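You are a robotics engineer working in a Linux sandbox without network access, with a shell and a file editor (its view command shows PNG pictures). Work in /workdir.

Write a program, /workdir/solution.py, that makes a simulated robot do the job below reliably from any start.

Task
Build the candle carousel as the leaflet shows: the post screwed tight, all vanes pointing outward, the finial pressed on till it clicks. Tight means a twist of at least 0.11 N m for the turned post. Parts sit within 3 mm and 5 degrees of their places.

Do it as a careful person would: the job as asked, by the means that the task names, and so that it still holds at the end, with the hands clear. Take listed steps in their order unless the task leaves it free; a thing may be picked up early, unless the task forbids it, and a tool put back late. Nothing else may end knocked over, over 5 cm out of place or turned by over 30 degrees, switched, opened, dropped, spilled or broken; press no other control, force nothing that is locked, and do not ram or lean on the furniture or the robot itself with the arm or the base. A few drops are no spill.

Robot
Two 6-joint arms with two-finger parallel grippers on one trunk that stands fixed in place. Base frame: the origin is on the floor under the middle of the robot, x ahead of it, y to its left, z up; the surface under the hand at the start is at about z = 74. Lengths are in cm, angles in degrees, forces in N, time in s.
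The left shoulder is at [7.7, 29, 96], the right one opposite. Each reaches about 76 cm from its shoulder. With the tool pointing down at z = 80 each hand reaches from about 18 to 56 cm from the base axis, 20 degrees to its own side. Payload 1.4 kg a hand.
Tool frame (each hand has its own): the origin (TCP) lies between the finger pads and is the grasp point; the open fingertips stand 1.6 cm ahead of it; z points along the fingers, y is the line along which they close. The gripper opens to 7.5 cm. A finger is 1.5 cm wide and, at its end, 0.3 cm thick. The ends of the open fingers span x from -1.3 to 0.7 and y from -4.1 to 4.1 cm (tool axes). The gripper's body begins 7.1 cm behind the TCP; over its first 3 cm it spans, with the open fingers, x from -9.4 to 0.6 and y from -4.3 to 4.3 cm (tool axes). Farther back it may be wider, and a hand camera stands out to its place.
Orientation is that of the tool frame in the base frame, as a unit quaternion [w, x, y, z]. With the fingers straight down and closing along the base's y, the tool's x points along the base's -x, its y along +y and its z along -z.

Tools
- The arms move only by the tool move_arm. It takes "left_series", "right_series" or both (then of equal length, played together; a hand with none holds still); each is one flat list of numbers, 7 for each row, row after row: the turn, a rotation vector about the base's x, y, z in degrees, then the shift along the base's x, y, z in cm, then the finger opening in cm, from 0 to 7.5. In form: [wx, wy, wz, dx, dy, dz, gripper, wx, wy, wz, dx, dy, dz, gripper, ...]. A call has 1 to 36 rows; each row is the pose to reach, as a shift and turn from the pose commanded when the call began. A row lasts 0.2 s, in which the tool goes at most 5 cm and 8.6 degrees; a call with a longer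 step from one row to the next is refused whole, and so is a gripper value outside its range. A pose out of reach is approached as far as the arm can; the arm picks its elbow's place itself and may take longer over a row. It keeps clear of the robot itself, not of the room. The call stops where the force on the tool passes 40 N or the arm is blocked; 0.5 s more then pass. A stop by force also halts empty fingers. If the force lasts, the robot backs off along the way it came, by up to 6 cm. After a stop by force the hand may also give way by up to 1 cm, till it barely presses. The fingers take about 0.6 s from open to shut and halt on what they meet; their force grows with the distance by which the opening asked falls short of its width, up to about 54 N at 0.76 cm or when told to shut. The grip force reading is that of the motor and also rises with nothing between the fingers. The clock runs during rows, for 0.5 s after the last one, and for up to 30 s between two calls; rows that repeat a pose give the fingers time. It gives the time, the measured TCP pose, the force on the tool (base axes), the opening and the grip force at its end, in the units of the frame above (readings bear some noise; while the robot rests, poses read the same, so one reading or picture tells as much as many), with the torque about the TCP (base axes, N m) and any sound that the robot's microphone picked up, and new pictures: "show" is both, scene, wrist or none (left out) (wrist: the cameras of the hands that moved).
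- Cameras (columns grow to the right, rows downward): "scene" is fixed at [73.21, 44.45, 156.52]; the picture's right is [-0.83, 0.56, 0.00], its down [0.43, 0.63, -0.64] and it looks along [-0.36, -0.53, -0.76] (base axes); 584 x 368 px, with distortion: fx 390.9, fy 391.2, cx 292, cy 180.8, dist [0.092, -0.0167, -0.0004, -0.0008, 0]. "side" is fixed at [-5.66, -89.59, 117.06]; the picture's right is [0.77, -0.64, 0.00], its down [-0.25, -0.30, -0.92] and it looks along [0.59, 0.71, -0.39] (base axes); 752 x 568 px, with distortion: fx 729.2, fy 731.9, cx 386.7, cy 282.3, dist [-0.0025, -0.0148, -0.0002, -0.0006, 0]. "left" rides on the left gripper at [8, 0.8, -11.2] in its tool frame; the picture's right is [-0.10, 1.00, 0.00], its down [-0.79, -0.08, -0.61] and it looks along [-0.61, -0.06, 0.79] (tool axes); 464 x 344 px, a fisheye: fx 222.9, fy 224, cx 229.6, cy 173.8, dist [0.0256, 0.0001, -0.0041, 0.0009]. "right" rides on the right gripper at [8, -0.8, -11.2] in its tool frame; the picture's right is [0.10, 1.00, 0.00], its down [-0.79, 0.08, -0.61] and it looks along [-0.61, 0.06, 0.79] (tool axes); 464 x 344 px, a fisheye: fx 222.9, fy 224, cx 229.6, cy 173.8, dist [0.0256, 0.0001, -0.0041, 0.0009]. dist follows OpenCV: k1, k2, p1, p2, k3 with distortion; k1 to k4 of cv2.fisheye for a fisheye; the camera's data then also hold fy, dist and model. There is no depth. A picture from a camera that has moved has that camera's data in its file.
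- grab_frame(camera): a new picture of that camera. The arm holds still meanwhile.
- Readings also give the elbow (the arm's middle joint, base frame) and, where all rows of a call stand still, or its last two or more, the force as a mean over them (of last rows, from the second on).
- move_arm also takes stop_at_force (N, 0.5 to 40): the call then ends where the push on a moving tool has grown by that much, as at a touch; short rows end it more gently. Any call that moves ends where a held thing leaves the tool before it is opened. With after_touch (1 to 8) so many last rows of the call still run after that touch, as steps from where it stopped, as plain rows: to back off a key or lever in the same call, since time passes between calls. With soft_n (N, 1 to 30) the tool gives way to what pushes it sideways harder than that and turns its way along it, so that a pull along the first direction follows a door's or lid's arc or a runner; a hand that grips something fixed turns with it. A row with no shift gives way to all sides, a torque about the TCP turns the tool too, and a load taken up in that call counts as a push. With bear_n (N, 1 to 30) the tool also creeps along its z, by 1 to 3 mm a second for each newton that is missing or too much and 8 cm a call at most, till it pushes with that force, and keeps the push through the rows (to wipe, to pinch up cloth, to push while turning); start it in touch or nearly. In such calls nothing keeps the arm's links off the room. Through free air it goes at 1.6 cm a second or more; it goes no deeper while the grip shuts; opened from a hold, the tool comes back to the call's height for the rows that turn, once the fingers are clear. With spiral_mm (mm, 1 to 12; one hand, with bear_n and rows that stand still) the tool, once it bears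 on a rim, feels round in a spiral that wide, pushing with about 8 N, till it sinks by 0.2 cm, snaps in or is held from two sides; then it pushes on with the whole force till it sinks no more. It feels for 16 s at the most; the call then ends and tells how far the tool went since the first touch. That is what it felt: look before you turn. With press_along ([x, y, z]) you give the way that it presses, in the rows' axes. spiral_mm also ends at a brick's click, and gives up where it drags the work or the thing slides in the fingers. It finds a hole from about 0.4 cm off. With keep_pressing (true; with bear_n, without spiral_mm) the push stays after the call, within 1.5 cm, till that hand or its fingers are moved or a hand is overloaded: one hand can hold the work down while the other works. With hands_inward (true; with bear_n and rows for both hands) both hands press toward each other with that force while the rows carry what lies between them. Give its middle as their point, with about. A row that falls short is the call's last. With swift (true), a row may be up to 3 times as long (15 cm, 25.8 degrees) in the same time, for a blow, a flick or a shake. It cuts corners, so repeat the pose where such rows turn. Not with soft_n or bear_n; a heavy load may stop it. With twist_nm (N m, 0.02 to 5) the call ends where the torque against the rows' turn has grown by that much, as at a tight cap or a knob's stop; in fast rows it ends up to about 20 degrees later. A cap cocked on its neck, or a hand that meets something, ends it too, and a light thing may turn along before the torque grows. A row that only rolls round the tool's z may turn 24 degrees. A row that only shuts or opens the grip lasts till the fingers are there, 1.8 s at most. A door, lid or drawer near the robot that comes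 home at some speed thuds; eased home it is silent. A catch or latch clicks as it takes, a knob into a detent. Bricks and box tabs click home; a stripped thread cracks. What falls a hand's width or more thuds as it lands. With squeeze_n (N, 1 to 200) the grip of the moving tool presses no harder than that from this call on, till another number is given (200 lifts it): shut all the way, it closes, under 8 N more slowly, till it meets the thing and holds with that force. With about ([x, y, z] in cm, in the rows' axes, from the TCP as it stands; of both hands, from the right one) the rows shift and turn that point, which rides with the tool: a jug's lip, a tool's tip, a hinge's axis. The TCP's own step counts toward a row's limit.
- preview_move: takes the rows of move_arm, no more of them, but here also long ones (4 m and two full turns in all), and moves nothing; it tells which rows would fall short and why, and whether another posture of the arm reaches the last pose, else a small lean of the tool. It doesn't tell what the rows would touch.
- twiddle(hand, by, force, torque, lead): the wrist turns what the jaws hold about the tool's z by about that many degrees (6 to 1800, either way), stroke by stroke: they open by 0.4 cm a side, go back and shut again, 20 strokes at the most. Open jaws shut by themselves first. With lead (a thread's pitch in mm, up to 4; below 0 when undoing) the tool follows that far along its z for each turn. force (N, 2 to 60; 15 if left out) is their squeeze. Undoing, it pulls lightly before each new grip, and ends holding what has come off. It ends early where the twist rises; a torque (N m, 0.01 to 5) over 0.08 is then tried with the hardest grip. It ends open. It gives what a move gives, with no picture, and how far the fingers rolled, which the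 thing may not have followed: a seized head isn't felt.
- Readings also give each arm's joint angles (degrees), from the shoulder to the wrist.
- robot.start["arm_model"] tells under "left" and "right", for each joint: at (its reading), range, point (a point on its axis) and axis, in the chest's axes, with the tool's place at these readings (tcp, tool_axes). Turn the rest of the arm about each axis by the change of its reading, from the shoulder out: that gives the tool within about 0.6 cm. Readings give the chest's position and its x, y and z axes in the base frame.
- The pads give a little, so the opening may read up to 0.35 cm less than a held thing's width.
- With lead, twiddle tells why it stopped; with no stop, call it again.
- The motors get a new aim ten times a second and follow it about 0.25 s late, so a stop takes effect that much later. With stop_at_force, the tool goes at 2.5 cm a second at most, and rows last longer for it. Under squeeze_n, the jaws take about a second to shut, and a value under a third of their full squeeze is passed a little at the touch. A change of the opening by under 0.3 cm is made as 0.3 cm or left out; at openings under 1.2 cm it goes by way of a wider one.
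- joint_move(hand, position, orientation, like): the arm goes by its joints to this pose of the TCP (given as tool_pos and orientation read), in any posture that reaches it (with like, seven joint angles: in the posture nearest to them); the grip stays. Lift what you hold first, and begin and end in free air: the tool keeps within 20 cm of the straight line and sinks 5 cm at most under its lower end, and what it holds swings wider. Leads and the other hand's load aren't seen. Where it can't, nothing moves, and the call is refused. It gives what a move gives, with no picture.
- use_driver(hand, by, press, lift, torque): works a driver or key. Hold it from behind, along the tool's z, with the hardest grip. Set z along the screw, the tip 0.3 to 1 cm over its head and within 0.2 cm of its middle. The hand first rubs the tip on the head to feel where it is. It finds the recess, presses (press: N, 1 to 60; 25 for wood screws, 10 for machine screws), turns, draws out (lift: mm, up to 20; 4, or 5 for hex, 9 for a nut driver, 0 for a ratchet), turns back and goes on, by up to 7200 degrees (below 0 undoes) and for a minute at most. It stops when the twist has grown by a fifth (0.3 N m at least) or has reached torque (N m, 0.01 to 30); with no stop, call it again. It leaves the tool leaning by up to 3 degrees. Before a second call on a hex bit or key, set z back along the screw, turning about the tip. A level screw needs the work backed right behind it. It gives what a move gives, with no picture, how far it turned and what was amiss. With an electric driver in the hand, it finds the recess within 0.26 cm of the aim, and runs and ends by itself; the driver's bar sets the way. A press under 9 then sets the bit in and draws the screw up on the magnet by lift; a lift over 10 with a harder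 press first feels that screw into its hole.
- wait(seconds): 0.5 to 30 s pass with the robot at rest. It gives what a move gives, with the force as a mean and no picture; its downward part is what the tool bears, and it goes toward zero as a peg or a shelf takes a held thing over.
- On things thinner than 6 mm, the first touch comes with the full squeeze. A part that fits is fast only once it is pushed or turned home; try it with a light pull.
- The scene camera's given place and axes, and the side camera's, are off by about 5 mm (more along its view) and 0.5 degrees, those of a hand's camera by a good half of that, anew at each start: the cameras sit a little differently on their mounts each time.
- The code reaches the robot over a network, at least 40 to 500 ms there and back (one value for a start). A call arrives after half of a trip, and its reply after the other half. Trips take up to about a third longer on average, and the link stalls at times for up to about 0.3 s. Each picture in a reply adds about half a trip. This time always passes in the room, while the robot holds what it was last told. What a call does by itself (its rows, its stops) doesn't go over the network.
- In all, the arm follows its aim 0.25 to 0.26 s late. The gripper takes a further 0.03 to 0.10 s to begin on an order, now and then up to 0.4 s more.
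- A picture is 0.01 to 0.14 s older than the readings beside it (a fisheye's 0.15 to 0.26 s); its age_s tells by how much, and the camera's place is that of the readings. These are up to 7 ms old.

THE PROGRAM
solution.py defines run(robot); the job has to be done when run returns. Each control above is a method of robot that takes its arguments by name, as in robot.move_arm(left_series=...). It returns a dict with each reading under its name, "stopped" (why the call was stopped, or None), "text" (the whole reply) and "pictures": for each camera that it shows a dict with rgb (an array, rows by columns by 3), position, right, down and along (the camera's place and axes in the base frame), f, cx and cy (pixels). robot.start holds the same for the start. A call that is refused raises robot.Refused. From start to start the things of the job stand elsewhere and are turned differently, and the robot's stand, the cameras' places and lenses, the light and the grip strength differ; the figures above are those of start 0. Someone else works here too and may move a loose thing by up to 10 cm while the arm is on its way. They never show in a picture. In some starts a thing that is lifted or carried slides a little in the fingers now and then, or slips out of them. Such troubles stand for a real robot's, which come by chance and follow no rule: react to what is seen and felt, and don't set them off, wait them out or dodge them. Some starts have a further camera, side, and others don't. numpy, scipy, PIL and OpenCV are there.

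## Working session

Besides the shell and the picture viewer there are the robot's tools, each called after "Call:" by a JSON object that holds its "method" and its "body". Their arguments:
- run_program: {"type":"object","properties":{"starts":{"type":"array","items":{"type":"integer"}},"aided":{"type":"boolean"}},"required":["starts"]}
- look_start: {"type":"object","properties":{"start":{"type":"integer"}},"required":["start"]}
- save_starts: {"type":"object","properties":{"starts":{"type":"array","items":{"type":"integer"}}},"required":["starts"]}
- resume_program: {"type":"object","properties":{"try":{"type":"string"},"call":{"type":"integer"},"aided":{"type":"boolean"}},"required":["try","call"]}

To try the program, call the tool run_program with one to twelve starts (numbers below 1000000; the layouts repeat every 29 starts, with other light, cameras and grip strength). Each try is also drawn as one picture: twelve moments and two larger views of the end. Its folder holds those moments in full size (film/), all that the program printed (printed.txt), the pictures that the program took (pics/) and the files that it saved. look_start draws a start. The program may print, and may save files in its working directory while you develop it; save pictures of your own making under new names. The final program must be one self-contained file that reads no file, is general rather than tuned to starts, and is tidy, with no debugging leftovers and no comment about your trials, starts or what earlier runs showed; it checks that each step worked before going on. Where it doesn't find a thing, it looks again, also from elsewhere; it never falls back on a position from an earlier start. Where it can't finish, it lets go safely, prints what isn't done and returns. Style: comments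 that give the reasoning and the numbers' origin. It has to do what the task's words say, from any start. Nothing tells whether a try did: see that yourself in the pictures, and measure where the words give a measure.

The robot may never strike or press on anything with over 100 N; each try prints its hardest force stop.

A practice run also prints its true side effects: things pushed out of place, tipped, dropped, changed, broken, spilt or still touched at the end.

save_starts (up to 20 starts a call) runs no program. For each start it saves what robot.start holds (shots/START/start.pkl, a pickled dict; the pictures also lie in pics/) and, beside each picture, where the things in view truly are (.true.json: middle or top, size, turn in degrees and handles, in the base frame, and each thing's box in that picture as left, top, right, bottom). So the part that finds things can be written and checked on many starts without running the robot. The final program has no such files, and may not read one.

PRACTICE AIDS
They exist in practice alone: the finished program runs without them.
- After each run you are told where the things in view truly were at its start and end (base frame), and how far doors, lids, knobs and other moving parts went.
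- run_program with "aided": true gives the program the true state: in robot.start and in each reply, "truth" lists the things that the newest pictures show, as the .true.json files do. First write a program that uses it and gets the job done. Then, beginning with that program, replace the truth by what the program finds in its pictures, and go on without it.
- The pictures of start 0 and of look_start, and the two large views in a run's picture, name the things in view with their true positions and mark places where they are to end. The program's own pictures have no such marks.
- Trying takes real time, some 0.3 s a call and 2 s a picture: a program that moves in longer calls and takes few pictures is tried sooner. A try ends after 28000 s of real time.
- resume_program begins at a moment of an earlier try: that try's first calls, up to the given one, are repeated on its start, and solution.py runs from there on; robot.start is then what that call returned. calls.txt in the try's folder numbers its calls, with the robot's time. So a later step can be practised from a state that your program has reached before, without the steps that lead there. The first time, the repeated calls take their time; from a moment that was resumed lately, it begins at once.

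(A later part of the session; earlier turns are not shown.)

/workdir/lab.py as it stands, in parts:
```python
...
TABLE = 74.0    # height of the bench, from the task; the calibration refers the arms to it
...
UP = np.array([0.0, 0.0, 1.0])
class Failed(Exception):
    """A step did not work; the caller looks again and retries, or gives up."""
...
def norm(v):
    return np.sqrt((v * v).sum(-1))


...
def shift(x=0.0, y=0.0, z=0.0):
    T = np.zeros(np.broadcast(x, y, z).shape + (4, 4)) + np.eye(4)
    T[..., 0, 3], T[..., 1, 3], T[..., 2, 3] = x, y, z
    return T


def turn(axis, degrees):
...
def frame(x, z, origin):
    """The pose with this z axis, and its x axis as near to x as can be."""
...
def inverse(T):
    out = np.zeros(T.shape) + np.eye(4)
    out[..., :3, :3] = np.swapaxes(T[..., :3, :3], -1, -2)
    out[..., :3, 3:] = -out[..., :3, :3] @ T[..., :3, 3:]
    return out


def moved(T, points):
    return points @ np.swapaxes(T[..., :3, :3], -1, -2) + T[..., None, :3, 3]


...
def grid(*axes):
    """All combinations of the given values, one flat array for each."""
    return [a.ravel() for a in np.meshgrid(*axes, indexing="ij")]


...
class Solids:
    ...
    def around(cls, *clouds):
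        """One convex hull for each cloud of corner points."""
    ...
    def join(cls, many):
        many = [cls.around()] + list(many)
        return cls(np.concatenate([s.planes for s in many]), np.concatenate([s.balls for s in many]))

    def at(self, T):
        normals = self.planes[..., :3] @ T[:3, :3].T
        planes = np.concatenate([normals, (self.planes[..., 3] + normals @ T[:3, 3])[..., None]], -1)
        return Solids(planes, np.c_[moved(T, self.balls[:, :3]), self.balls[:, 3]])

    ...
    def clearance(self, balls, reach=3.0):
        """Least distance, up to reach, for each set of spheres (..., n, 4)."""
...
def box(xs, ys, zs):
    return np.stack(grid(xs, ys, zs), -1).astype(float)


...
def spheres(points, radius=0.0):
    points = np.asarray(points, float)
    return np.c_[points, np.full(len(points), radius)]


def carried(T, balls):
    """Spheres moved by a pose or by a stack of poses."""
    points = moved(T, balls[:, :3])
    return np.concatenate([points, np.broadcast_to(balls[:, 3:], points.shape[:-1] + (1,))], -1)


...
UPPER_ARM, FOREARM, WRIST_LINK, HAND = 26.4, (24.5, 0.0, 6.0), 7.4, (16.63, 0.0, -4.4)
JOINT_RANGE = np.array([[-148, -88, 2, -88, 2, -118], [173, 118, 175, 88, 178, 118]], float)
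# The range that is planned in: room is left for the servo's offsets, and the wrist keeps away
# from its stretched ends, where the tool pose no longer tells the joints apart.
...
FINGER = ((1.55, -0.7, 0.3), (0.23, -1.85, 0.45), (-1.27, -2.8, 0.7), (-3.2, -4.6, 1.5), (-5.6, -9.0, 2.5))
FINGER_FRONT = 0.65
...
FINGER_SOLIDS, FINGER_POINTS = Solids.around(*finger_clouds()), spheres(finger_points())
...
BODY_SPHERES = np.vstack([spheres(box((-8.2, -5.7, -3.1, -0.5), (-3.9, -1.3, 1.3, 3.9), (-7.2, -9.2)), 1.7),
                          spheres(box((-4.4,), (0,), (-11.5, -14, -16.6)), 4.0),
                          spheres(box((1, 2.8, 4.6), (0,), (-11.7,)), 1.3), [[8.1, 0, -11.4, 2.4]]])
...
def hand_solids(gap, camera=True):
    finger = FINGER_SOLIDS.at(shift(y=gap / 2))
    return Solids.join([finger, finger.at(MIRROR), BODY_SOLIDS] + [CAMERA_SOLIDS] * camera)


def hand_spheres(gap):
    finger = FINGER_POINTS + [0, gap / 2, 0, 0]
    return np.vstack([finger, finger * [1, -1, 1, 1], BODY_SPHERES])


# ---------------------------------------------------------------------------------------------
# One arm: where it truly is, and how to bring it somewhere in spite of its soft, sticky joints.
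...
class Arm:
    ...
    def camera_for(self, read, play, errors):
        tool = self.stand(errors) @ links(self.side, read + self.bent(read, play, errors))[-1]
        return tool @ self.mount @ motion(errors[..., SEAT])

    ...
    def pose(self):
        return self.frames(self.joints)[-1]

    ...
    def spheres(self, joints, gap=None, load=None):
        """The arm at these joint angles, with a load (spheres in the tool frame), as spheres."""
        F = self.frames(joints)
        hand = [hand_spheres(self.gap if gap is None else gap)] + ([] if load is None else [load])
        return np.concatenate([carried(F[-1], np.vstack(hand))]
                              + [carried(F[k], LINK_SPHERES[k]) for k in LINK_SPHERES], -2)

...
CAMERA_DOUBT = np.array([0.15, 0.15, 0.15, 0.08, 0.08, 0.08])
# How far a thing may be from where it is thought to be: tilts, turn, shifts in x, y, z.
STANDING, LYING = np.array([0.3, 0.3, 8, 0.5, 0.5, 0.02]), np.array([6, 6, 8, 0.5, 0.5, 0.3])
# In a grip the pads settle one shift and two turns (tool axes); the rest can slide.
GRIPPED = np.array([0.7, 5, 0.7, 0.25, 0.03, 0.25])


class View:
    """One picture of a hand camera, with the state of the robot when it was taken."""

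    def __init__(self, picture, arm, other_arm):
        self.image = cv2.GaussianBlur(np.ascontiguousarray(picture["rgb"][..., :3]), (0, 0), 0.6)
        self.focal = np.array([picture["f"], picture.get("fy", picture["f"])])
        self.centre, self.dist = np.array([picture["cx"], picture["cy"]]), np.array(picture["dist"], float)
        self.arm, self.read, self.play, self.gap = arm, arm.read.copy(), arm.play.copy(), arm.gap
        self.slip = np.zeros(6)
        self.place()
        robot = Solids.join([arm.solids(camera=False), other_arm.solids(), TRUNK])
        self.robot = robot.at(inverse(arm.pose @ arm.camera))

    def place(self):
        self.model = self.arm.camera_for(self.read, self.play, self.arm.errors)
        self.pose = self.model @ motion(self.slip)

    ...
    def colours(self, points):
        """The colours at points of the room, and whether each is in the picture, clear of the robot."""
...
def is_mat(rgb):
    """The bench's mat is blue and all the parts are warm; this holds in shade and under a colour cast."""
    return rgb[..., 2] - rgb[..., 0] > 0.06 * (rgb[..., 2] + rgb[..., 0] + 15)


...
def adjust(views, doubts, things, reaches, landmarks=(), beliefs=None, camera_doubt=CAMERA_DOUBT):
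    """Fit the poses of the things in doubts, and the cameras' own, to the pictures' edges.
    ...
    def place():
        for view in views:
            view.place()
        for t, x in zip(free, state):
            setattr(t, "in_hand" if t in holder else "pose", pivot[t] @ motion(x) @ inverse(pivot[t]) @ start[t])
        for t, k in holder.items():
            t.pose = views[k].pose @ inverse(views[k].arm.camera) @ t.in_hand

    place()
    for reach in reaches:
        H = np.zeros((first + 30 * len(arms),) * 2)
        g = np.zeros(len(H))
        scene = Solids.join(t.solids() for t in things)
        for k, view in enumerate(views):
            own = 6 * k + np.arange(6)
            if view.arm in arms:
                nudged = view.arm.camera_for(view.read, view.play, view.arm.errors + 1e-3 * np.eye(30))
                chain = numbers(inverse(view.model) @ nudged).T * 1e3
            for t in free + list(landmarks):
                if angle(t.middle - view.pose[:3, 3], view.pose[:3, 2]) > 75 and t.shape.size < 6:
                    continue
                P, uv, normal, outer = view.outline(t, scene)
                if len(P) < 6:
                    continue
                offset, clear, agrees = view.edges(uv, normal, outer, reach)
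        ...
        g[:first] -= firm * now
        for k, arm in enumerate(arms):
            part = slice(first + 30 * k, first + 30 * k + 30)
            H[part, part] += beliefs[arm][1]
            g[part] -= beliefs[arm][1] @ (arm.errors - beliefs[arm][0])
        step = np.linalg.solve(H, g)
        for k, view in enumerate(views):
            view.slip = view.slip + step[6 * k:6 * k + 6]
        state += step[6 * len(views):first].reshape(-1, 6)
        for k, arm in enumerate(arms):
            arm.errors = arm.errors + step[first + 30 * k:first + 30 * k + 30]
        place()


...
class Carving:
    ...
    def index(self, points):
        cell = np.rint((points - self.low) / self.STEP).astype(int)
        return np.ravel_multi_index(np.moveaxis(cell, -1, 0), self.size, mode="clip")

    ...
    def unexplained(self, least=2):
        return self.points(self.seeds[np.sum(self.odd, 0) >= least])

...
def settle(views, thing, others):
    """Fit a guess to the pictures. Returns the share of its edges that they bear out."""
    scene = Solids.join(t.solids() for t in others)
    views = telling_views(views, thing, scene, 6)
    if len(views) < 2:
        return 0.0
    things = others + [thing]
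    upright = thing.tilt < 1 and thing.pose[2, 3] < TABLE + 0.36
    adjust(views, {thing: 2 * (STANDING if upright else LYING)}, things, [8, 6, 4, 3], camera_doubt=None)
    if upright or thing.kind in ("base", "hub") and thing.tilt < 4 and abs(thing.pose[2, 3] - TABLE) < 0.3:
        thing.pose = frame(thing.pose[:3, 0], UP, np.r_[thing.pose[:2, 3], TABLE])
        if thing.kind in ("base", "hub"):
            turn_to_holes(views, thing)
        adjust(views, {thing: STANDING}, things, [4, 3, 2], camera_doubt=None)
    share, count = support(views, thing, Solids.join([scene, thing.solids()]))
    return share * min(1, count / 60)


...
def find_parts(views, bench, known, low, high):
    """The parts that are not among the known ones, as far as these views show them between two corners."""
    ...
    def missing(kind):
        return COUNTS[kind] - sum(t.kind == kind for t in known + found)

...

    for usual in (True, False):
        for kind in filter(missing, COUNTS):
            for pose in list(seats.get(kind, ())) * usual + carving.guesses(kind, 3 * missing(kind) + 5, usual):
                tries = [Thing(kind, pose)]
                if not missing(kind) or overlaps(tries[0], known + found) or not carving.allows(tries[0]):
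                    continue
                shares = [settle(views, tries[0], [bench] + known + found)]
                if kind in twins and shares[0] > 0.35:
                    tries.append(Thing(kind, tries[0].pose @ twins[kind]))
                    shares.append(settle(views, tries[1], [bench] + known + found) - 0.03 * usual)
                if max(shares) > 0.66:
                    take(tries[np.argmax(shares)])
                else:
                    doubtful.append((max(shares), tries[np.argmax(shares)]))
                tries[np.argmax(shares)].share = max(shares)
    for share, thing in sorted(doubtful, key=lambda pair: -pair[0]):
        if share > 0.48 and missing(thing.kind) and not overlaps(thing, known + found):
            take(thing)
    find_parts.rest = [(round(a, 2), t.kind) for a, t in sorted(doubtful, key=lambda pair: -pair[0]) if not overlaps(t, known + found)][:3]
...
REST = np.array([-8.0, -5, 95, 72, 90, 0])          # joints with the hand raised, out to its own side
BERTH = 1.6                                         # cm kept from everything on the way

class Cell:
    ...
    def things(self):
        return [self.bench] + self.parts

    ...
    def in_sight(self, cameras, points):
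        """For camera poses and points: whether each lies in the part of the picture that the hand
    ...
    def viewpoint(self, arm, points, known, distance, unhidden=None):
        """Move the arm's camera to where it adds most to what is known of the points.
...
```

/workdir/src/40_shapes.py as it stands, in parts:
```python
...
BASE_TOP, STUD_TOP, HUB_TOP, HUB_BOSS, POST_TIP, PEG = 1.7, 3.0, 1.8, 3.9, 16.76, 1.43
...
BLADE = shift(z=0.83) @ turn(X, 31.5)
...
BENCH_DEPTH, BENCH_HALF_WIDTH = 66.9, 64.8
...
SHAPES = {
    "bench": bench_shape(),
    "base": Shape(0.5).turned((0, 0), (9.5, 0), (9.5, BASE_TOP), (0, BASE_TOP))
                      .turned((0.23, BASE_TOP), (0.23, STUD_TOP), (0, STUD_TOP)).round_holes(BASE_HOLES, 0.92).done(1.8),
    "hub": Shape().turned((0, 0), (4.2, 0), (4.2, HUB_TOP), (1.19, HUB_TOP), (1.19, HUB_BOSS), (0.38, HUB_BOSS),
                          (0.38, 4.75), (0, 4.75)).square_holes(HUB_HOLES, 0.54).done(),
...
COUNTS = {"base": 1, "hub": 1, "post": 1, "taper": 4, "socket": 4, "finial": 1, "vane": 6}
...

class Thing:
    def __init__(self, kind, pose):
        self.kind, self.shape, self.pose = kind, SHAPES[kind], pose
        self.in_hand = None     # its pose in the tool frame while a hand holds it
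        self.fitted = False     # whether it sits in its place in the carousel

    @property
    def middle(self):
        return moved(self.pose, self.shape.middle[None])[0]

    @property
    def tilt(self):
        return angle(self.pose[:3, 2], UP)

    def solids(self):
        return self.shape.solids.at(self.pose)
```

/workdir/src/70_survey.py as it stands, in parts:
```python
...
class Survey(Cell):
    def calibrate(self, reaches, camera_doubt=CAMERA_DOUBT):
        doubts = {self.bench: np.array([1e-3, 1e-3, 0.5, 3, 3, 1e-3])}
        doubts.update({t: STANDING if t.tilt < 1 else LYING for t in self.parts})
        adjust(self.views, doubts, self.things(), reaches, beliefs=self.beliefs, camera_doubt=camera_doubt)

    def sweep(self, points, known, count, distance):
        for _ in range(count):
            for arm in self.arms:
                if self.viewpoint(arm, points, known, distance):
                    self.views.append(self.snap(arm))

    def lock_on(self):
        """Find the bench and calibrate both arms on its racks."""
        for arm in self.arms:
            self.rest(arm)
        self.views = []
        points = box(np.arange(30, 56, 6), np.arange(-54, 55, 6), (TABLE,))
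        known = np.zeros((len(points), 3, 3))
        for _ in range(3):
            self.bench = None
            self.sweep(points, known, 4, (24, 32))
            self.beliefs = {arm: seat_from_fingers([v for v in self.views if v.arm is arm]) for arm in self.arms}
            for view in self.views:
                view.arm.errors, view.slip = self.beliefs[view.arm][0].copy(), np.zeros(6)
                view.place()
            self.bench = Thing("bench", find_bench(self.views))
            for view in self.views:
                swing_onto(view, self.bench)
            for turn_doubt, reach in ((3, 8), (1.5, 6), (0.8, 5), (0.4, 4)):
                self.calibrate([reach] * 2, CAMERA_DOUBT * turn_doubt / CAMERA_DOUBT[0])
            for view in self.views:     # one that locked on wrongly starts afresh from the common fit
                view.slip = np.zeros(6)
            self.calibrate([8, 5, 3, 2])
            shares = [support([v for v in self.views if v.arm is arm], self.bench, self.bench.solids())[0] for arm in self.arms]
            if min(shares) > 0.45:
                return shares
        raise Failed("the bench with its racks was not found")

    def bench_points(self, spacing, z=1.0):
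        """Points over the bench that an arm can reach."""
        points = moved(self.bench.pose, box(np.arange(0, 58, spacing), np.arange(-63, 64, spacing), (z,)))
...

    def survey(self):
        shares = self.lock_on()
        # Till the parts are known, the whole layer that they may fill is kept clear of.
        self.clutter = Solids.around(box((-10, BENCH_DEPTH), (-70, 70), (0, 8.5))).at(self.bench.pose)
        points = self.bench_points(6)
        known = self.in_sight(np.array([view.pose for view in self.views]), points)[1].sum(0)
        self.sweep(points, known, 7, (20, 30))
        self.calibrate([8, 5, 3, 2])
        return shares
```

View /workdir/v/a.png

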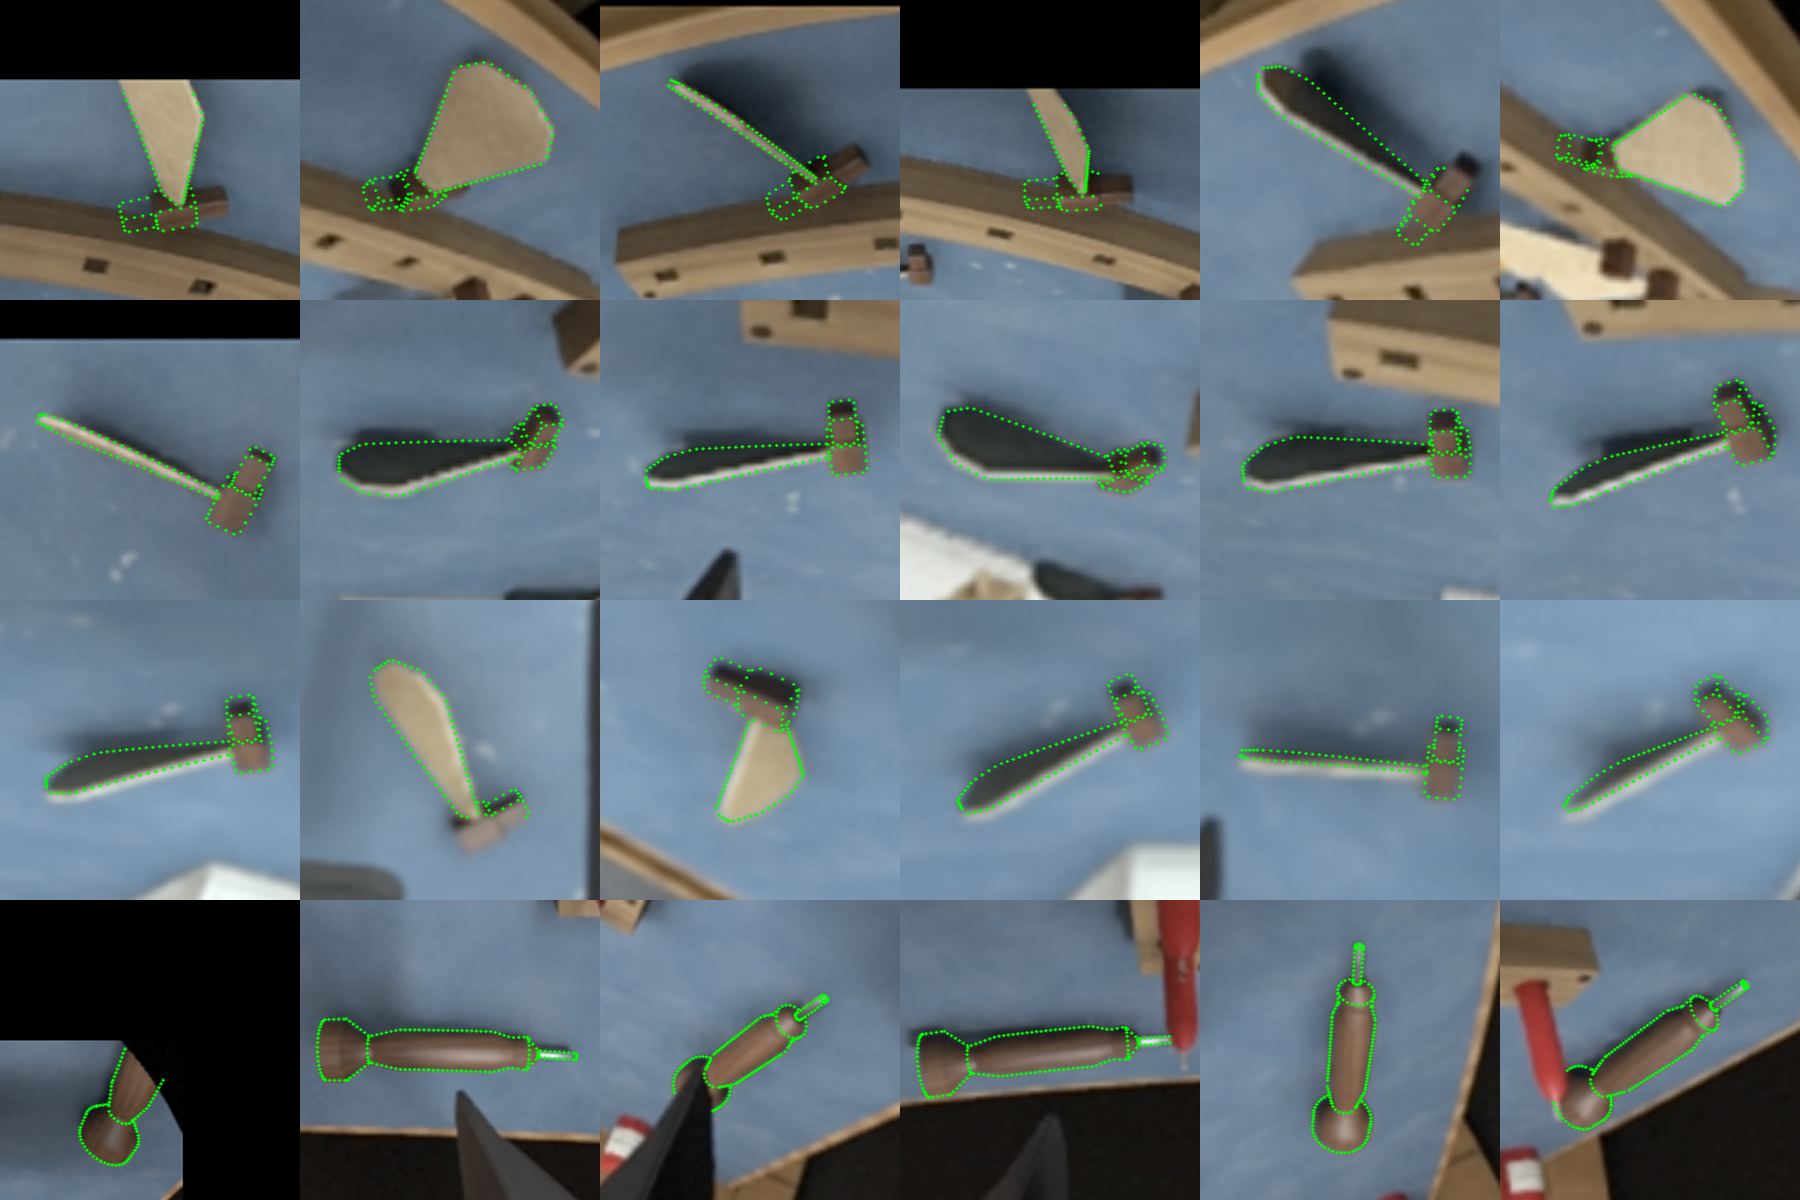

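```bash
cd /workdir && python3 - <<'E'
s=open('src/55_search.py').read()
s=s.replace("""    return share * min(1, count / 60)
""","""    if thing.kind == "vane":    # the blade looks alike both ways round; the peg's place must not show mat
        peg = [view.colours(moved(thing.pose, box((0,), (0,), (-0.5, -1.0)))) for view in views]
        share -= 0.4 * np.mean([is_mat(rgb) & seen for rgb, seen in peg])
    return share * min(1, count / 60)
""")
s=s.replace("""                if kind in twins and shares[0] > 0.35:
                    tries.append(Thing(kind, tries[0].pose @ twins[kind]))
                    shares.append(settle(views, tries[1], [bench] + known + found) - 0.03 * usual)
""","""                while kind in twins and len(tries) < 3 and shares[-1] == max(shares) > 0.25:
                    tries.append(Thing(kind, tries[-1].pose @ twins[kind]))
                    shares.append(settle(views, tries[-1], [bench] + known + found))
""")
open('src/55_search.py','w').write(s)

s=open('src/10_geometry.py').read()
s=s.replace("""    points = moved(T, balls[:, :3])
    return np.concatenate([points, np.broadcast_to(balls[:, 3:], points.shape[:-1] + (1,))], -1)""","""    points = moved(T, balls[..., :3])
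    return np.concatenate([points, np.broadcast_to(balls[..., 3:], points.shape[:-1] + (1,))], -1)""")
open('src/10_geometry.py','w').write(s)

s=open('src/20_kinematics.py').read()
s=s.replace("""JOINT_RANGE = np.array([[-148, -88, 2, -88, 2, -118], [173, 118, 175, 88, 178, 118]], float)
""","")
a=s.index('def hand_spheres')
s=s[:a]+'''def hand_spheres(gap):
    """The hand at one opening or at many. All but the fingers is padded, as it is known less well."""
    finger = FINGER_POINTS + np.multiply.outer(gap, [0, 0.5, 0, 0])[..., None, :]
    body = np.broadcast_to(BODY_SPHERES + [0, 0, 0, 0.4], np.shape(gap) + BODY_SPHERES.shape)
    return np.concatenate([finger, finger * [1, -1, 1, 1], body], -2)
'''
open('src/20_kinematics.py','w').write(s)

s=open('src/30_arm.py').read()
s=s.replace("""        hand = [hand_spheres(self.gap if gap is None else gap)] + ([] if load is None else [load])
        return np.concatenate([carried(F[-1], np.vstack(hand))]
""","""        hand = [hand_spheres(self.gap if gap is None else gap)] + ([] if load is None else [load])
        return np.concatenate([carried(F[-1], balls) for balls in hand]
""")
open('src/30_arm.py','w').write(s)

s=open('src/50_vision.py').read()
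s=s.replace("""        self.slip = np.zeros(6)
        self.place()
        robot""","""        self.fix, self.slip = arm.fix, np.zeros(6)
        self.place()
        robot""")
s=s.replace("""        self.model = self.arm.camera_for(self.read, self.play, self.arm.errors)
""","""        self.model = self.fix @ self.arm.camera_for(self.read, self.play, self.arm.errors)
""")
s=s.replace("""nudged = view.arm.camera_for(""","""nudged = view.fix @ view.arm.camera_for(""")
s=s.replace("GRIPPED = np.array([0.7, 5, 0.7, 0.25, 0.03, 0.25])","GRIPPED = np.array([1.5, 6, 1.5, 0.25, 0.1, 0.25])")
open('src/50_vision.py','w').write(s)

s=open('src/60_cell.py').read()
s=s.replace("BERTH = 1.6 ","BERTH = 1.3 ")
open('src/60_cell.py','w').write(s)

s=open('src/70_survey.py').read()
s=s.replace("""        doubts.update({t: STANDING if t.tilt < 1 else LYING for t in self.parts})
""","""        doubts.update({t: t.doubt for t in self.parts})
""")
s=s.replace("""            if min(shares) > 0.45:
                return shares
""","""            if min(shares) > 0.45:
                return
""")
a=s.index('    def survey(self):')
s=s[:a]+'''    def missing(self):
        return [kind for kind, count in COUNTS.items() if sum(t.kind == kind for t in self.parts) < count]

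    def search(self, centre=None, radius=14):
        """Look for the missing parts round a place, or all over the bench."""
        low, high = self.bench.pose[:2, 3] + (-9, -BENCH_HALF_WIDTH), self.bench.pose[:2, 3] + (55, BENCH_HALF_WIDTH)
        points = self.bench_points(6 if centre is None else 3)
        if centre is not None:
            low, high = np.maximum(low, centre[:2] - radius - 6), np.minimum(high, centre[:2] + radius + 6)
            points = points[np.argsort(norm(points[:, :2] - centre[:2]))[:int(radius ** 2 / 3)]]
        # Till they are found, the whole layer that they may fill is kept clear of.
        height = 8.5 if "taper" in self.missing() else 5.5
        self.clutter = Solids.around(box(*zip(low, high), (TABLE, TABLE + height)))
        known = np.zeros((len(points), 3, 3))
        if self.parts:
            self.views = []
        else:
            known = self.in_sight(np.array([view.pose for view in self.views]), points)[1].sum(0)
        self.sweep(points, known, (7 if centre is None else 4), (20, 30) if centre is None else (16, 26))
        self.clutter = Solids.around()
        if self.parts:
            for view in self.views:
                adjust([view], {}, self.things(), [5, 3, 2], self.things())
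        else:
            self.calibrate([8, 5, 3, 2])
        found, rest = find_parts(self.views, self.bench, [t for t in self.parts if t.in_hand is None], low, high)
        self.parts += found
        return rest

    def recover(self, centre=None):
        """Find whatever is missing: near where it was, then anywhere, then at what is left unexplained."""
        for attempt in range(5):
            if not self.missing():
                return
            rest = self.search(centre)
            centre = rest[self.random.integers(len(rest))] if centre is None and len(rest) else None
        if self.missing():
            raise Failed("not found: " + ", ".join(self.missing()))

    def survey(self):
        self.lock_on()
        self.search()
        self.calibrate([5, 3, 2])       # once more, now with the parts as marks too
        self.recover()
'''
s=s.replace("""                if self.viewpoint(arm, points, known, distance):
""","""                arm.fix = np.eye(4)
                if arm.held is None and self.viewpoint(arm, points, known, distance):
""")
open('src/70_survey.py','w').write(s)

s=open('src/40_shapes.py').read()
s=s.replace("""    def solids(self):
        return self.shape.solids.at(self.pose)
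""","""    @property
    def doubt(self):
        \"\"\"How far it may be from where it is thought to be, as six spreads (see adjust).\"\"\"
        if self.in_hand is not None:
            return GRIPPED
        return STANDING if self.tilt < 1 and abs(self.pose[2, 3] - TABLE) < 0.1 else LYING

    def solids(self):
        return self.shape.solids.at(self.pose)
""")
s=s.replace("""class Thing:""","""# Doubts about a pose: tilts and turn in degrees, shifts in cm. In a grip (tool axes) the pads
# settle one shift and two turns; the rest can slide.
STANDING, LYING = np.array([0.3, 0.3, 8, 0.5, 0.5, 0.02]), np.array([6, 6, 8, 0.5, 0.5, 0.3])
GRIPPED = np.array([1.5, 6, 1.5, 0.25, 0.1, 0.25])


class Thing:""")
open('src/40_shapes.py','w').write(s)
s=open('src/50_vision.py').read()
a=s.index('# How far a thing may be from where'); b=s.index('\n\nclass View')
s=s[:a]+s[b:]
s=s.replace("        state += step[6 * len(views):first].reshape(-1, 6)","        state += step[6 * len(views):first].reshape(len(free), 6)")
open('src/50_vision.py','w').write(s)
E
cat > src/75_grasps.py <<'E'


# ---------------------------------------------------------------------------------------------
# Ways to hold each part: tool poses in the part's frame.
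# ---------------------------------------------------------------------------------------------

FINGERTIP = FINGER[0][0]
ROUND = turn(Z, np.arange(0, 360, 15))


class Grasps:
    """For each grasp: the tool's pose, the width between the pads, how much wider the fingers open
    for it, what speaks against it, and whether the part can be fitted in it or only moved."""

    def __init__(self, rows, squeeze, turns=ROUND):
        self.poses, self.width, self.slack, self.cost, self.fits = (np.array(column) for column in zip(*rows))
        self.squeeze, self.turns = squeeze, turns
        self.opening = self.width + self.slack


def pinch(point, closing, approach, past):
    """The tool's pose with its fingertips so far past a point."""
    return frame(np.cross(closing, approach), approach, np.array(point, float)) @ shift(z=past - FINGERTIP)


def on_axis(pitch, past, height=0.0, floor=None):
    """A grasp of something round, leaning from its axis; with a floor, just above that."""
    T = pinch(height * UP, np.eye(3)[Y], turn(Y, pitch)[:3, :3] @ -UP, past)
    if floor is None:
        return T
    tips = moved(T, FINGER_POINTS[:, :3])
    return shift(z=floor - tips[np.abs(tips[:, 0]) < 4.2, 2].min()) @ T


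def vane_grasps():
    """Its block is held by either pair of sides. Lying, it offers only the pair across the blade's
    root, where the fingertips must stop at the blade. To move it, its ends, peg or blade will do."""
    rows, shape = [], SHAPES["vane"]
    face = box((0,), np.linspace(-0.55, 0.55, 8), np.linspace(0.05, 1.67, 12))
    blade = Solids.around(shape.clouds[2])
    for sign in (1, -1):
        closing = sign * np.eye(3)
        for pitch in range(-45, 46, 15):
            T = pinch((-0.1, 0, 1.05), closing[Y], turn(Y, pitch)[:3, :3] @ -UP, 0.45)
            if blade.clearance(carried(T, hand_spheres(1.2))) > 0:
                rows.append((T, 1.18, 1.2, 0.002 * abs(pitch), True))
        for lean in range(10, 81, 10):
            tries = []
            for across, past in zip(*grid(np.arange(-0.6, 0.7, 0.1), np.arange(-0.9, 0.5, 0.05))):
                T = pinch((0, 0, 0.83), closing[X], turn(X, lean)[:3, :3] @ -UP, past) @ shift(x=across)
                x, _, z = moved(inverse(T), face).T
                covered = (z < FINGERTIP) & (x < FINGER_FRONT) & (x > -0.7 - 0.85 * (FINGERTIP - z))
                if hand_solids(2.0).clearance(carried(inverse(T), spheres(BLADE_ROOT))) > 0.1:
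                    tries.append((covered.mean(), T))
            covered, T = max(tries, key=lambda pair: pair[0])
            rows.append((T, 1.38, 1.1, 1.5 - 3 * covered, True))
        for lean in range(0, 360, 15):
            T = pinch((0, 0, 0.15), closing[Z], turn(Z, lean)[:3, :3] @ np.eye(3)[Y], 0.25)
            rows.append((T, 3.15, 1.6, 0.6, False))
        for lean in range(0, 360, 20):
            T = BLADE @ pinch((5.2, 0, 0), closing[Z], turn(Z, lean)[:3, :3] @ np.eye(3)[Y], 0.3)
            if np.cos(np.radians(lean + 90)) < 0.8:
                rows.append((T, 0.2, 1.4, 1.2, False))
    return Grasps(rows, 30, np.eye(4)[None])


BLADE_ROOT = moved(BLADE, box((1.05, 1.2), np.linspace(-0.75, 0.75, 9), (-0.1, 0.1)))
PITCHES = (0, 12, -12, 24, -24, 34, -34, 43, -43, 50, -50, 56, -56)
STEEP = tuple(sign * pitch for pitch in range(30, 151, 10) for sign in (1, -1))
GRASPS = {
    "base": Grasps([(on_axis(p, 0.5, floor=BASE_TOP + 0.15), 0.46, 1.8, abs(p) / 60, True) for p in PITCHES], 200),
    "hub": Grasps([(on_axis(p, 0.9, floor=HUB_TOP + 0.25), 2.38, 1.8, abs(p) / 90, True) for p in PITCHES], 35),
    "socket": Grasps([(on_axis(p, 0.9, floor=1.55), 1.78, 1.6, abs(p) / 90, True) for p in PITCHES]
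                     + [(on_axis(p, 0.5, 2.5), 1.78, 1.6, 1.5, abs(p) < 75) for p in STEEP if 55 < abs(p) < 95], 35),
    "taper": Grasps([(on_axis(p, 1.3, 4.2), 1.36, 1.6, abs(p) / 90, True) for p in PITCHES]
                    + [(on_axis(p, 0.3, 4.0), 1.36, 1.6, 1.5, abs(p) < 75) for p in STEEP], 25),
    # The post is screwed on from above, with the palm just clear of its pin.
    "post": Grasps([(on_axis(0, FINGERTIP, 11.5), 2.6, 1.6, 0, True)]
                   + [(on_axis(p, 0.8, h), 2.62, 1.8, abs(h - 7) / 8, False) for p in STEEP for h in (6, 8, 10)], 200),
    "finial": Grasps([(on_axis(p, 0.6, 1.2), 2.24, 1.6, abs(p) / 90, abs(p) < 65) for p in (0, 15, -15) + STEEP], 200),
    "vane": vane_grasps(),
}
E
./build.sh survey; time python3 - <<'E'
from lab import *
g=GRASPS['vane']
for T,w,c,f in zip(g.poses,g.width,g.cost,g.fits):
    if f: print(w,round(c,2),T[:3,2],T[:3,0],T[:3,3]+FINGERTIP*T[:3,2])
for k in ('base','socket','hub'):
    print(k,np.array([(T[:3,3]+(FINGERTIP-(.5 if k=='base' else .9))*T[:3,2])[2] for T in GRASPS[k].poses[:13]]))
E
```

```text
1.18 0.09 [ 0.71  0.   -0.71] [-0.71  0.   -0.71] [0.22 0.   0.73]
1.18 0.06 [ 0.5   0.   -0.87] [-0.87  0.   -0.5 ] [0.12 0.   0.66]
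1.18 0.03 [ 0.26  0.   -0.97] [-0.97  0.   -0.26] [0.02 0.   0.62]
1.18 0.0 [ 0.  0. -1.] [-1.  0.  0.] [-0.1  0.   0.6]
1.18 0.03 [-0.26  0.   -0.97] [-0.97  0.    0.26] [-0.22  0.    0.62]
1.18 0.06 [-0.5   0.   -0.87] [-0.87  0.    0.5 ] [-0.32  0.    0.66]
1.38 0.72 [ 0.    0.17 -0.98] [0.   0.98 0.17] [ 0.   -0.17  1.21]
1.38 0.59 [ 0.    0.34 -0.94] [0.   0.94 0.34] [0.   0.07 1.23]
1.38 0.44 [ 0.    0.5  -0.87] [0.   0.87 0.5 ] [0.   0.13 1.2 ]
1.38 0.53 [ 0.    0.64 -0.77] [0.   0.77 0.64] [0.   0.15 1.28]
1.38 0.75 [ 0.    0.77 -0.64] [0.   0.64 0.77] [0.   0.09 1.41]
1.38 0.84 [ 0.    0.87 -0.5 ] [0.   0.5  0.87] [0.   0.04 1.5 ]
1.38 0.94 [ 0.    0.94 -0.34] [0.   0.34 0.94] [ 0.   -0.12  1.51]
1.38 1.16 [ 0.    0.98 -0.17] [0.   0.17 0.98] [ 0.   -0.34  1.5 ]
1.18 0.09 [ 0.71  0.   -0.71] [0.71 0.   0.71] [0.22 0.   0.73]
1.18 0.06 [ 0.5   0.   -0.87] [0.87 0.   0.5 ] [0.12 0.   0.66]
1.18 0.03 [ 0.26  0.   -0.97] [0.97 0.   0.26] [0.02 0.   0.62]
1.18 0.0 [ 0.  0. -1.] [1. 0. 0.] [-0.1  0.   0.6]
1.18 0.03 [-0.26  0.   -0.97] [ 0.97  0.   -0.26] [-0.22  0.    0.62]
1.18 0.06 [-0.5   0.   -0.87] [ 0.87  0.   -0.5 ] [-0.32  0.    0.66]
1.18 0.09 [-0.71  0.   -0.71] [ 0.71  0.   -0.71] [-0.42  0.    0.73]
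1.38 0.69 [ 0.    0.17 -0.98] [ 0.   -0.98 -0.17] [ 0.   -0.27  1.19]
1.38 0.59 [ 0.    0.34 -0.94] [ 0.   -0.94 -0.34] [0.   0.07 1.23]
1.38 0.44 [ 0.    0.5  -0.87] [ 0.   -0.87 -0.5 ] [0.   0.05 1.15]
1.38 0.59 [ 0.    0.64 -0.77] [ 0.   -0.77 -0.64] [0.   0.15 1.28]
1.38 0.81 [ 0.    0.77 -0.64] [ 0.   -0.64 -0.77] [ 0.   -0.08  1.28]
1.38 0.88 [ 0.    0.87 -0.5 ] [ 0.   -0.5  -0.87] [ 0.   -0.01  1.41]
1.38 0.94 [ 0.    0.94 -0.34] [ 0.   -0.34 -0.94] [ 0.   -0.08  1.5 ]
1.38 1.06 [ 0.    0.98 -0.17] [ 0.   -0.17 -0.98] [ 0.   -0.24  1.48]
base [2.35 2.48 2.47 2.59 2.57 2.66 2.63 2.69 2.66 2.74 2.67 2.93 2.67]
socket [2.45 2.58 2.57 2.66 2.64 2.69 2.66 2.69 2.65 2.7  2.63 2.85 2.59]
hub [2.95 3.08 3.07 3.16 3.14 3.19 3.16 3.19 3.15 3.2  3.13 3.35 3.09]
real	0m1.649s
user	0m1.756s
sys	0m0.052s
```

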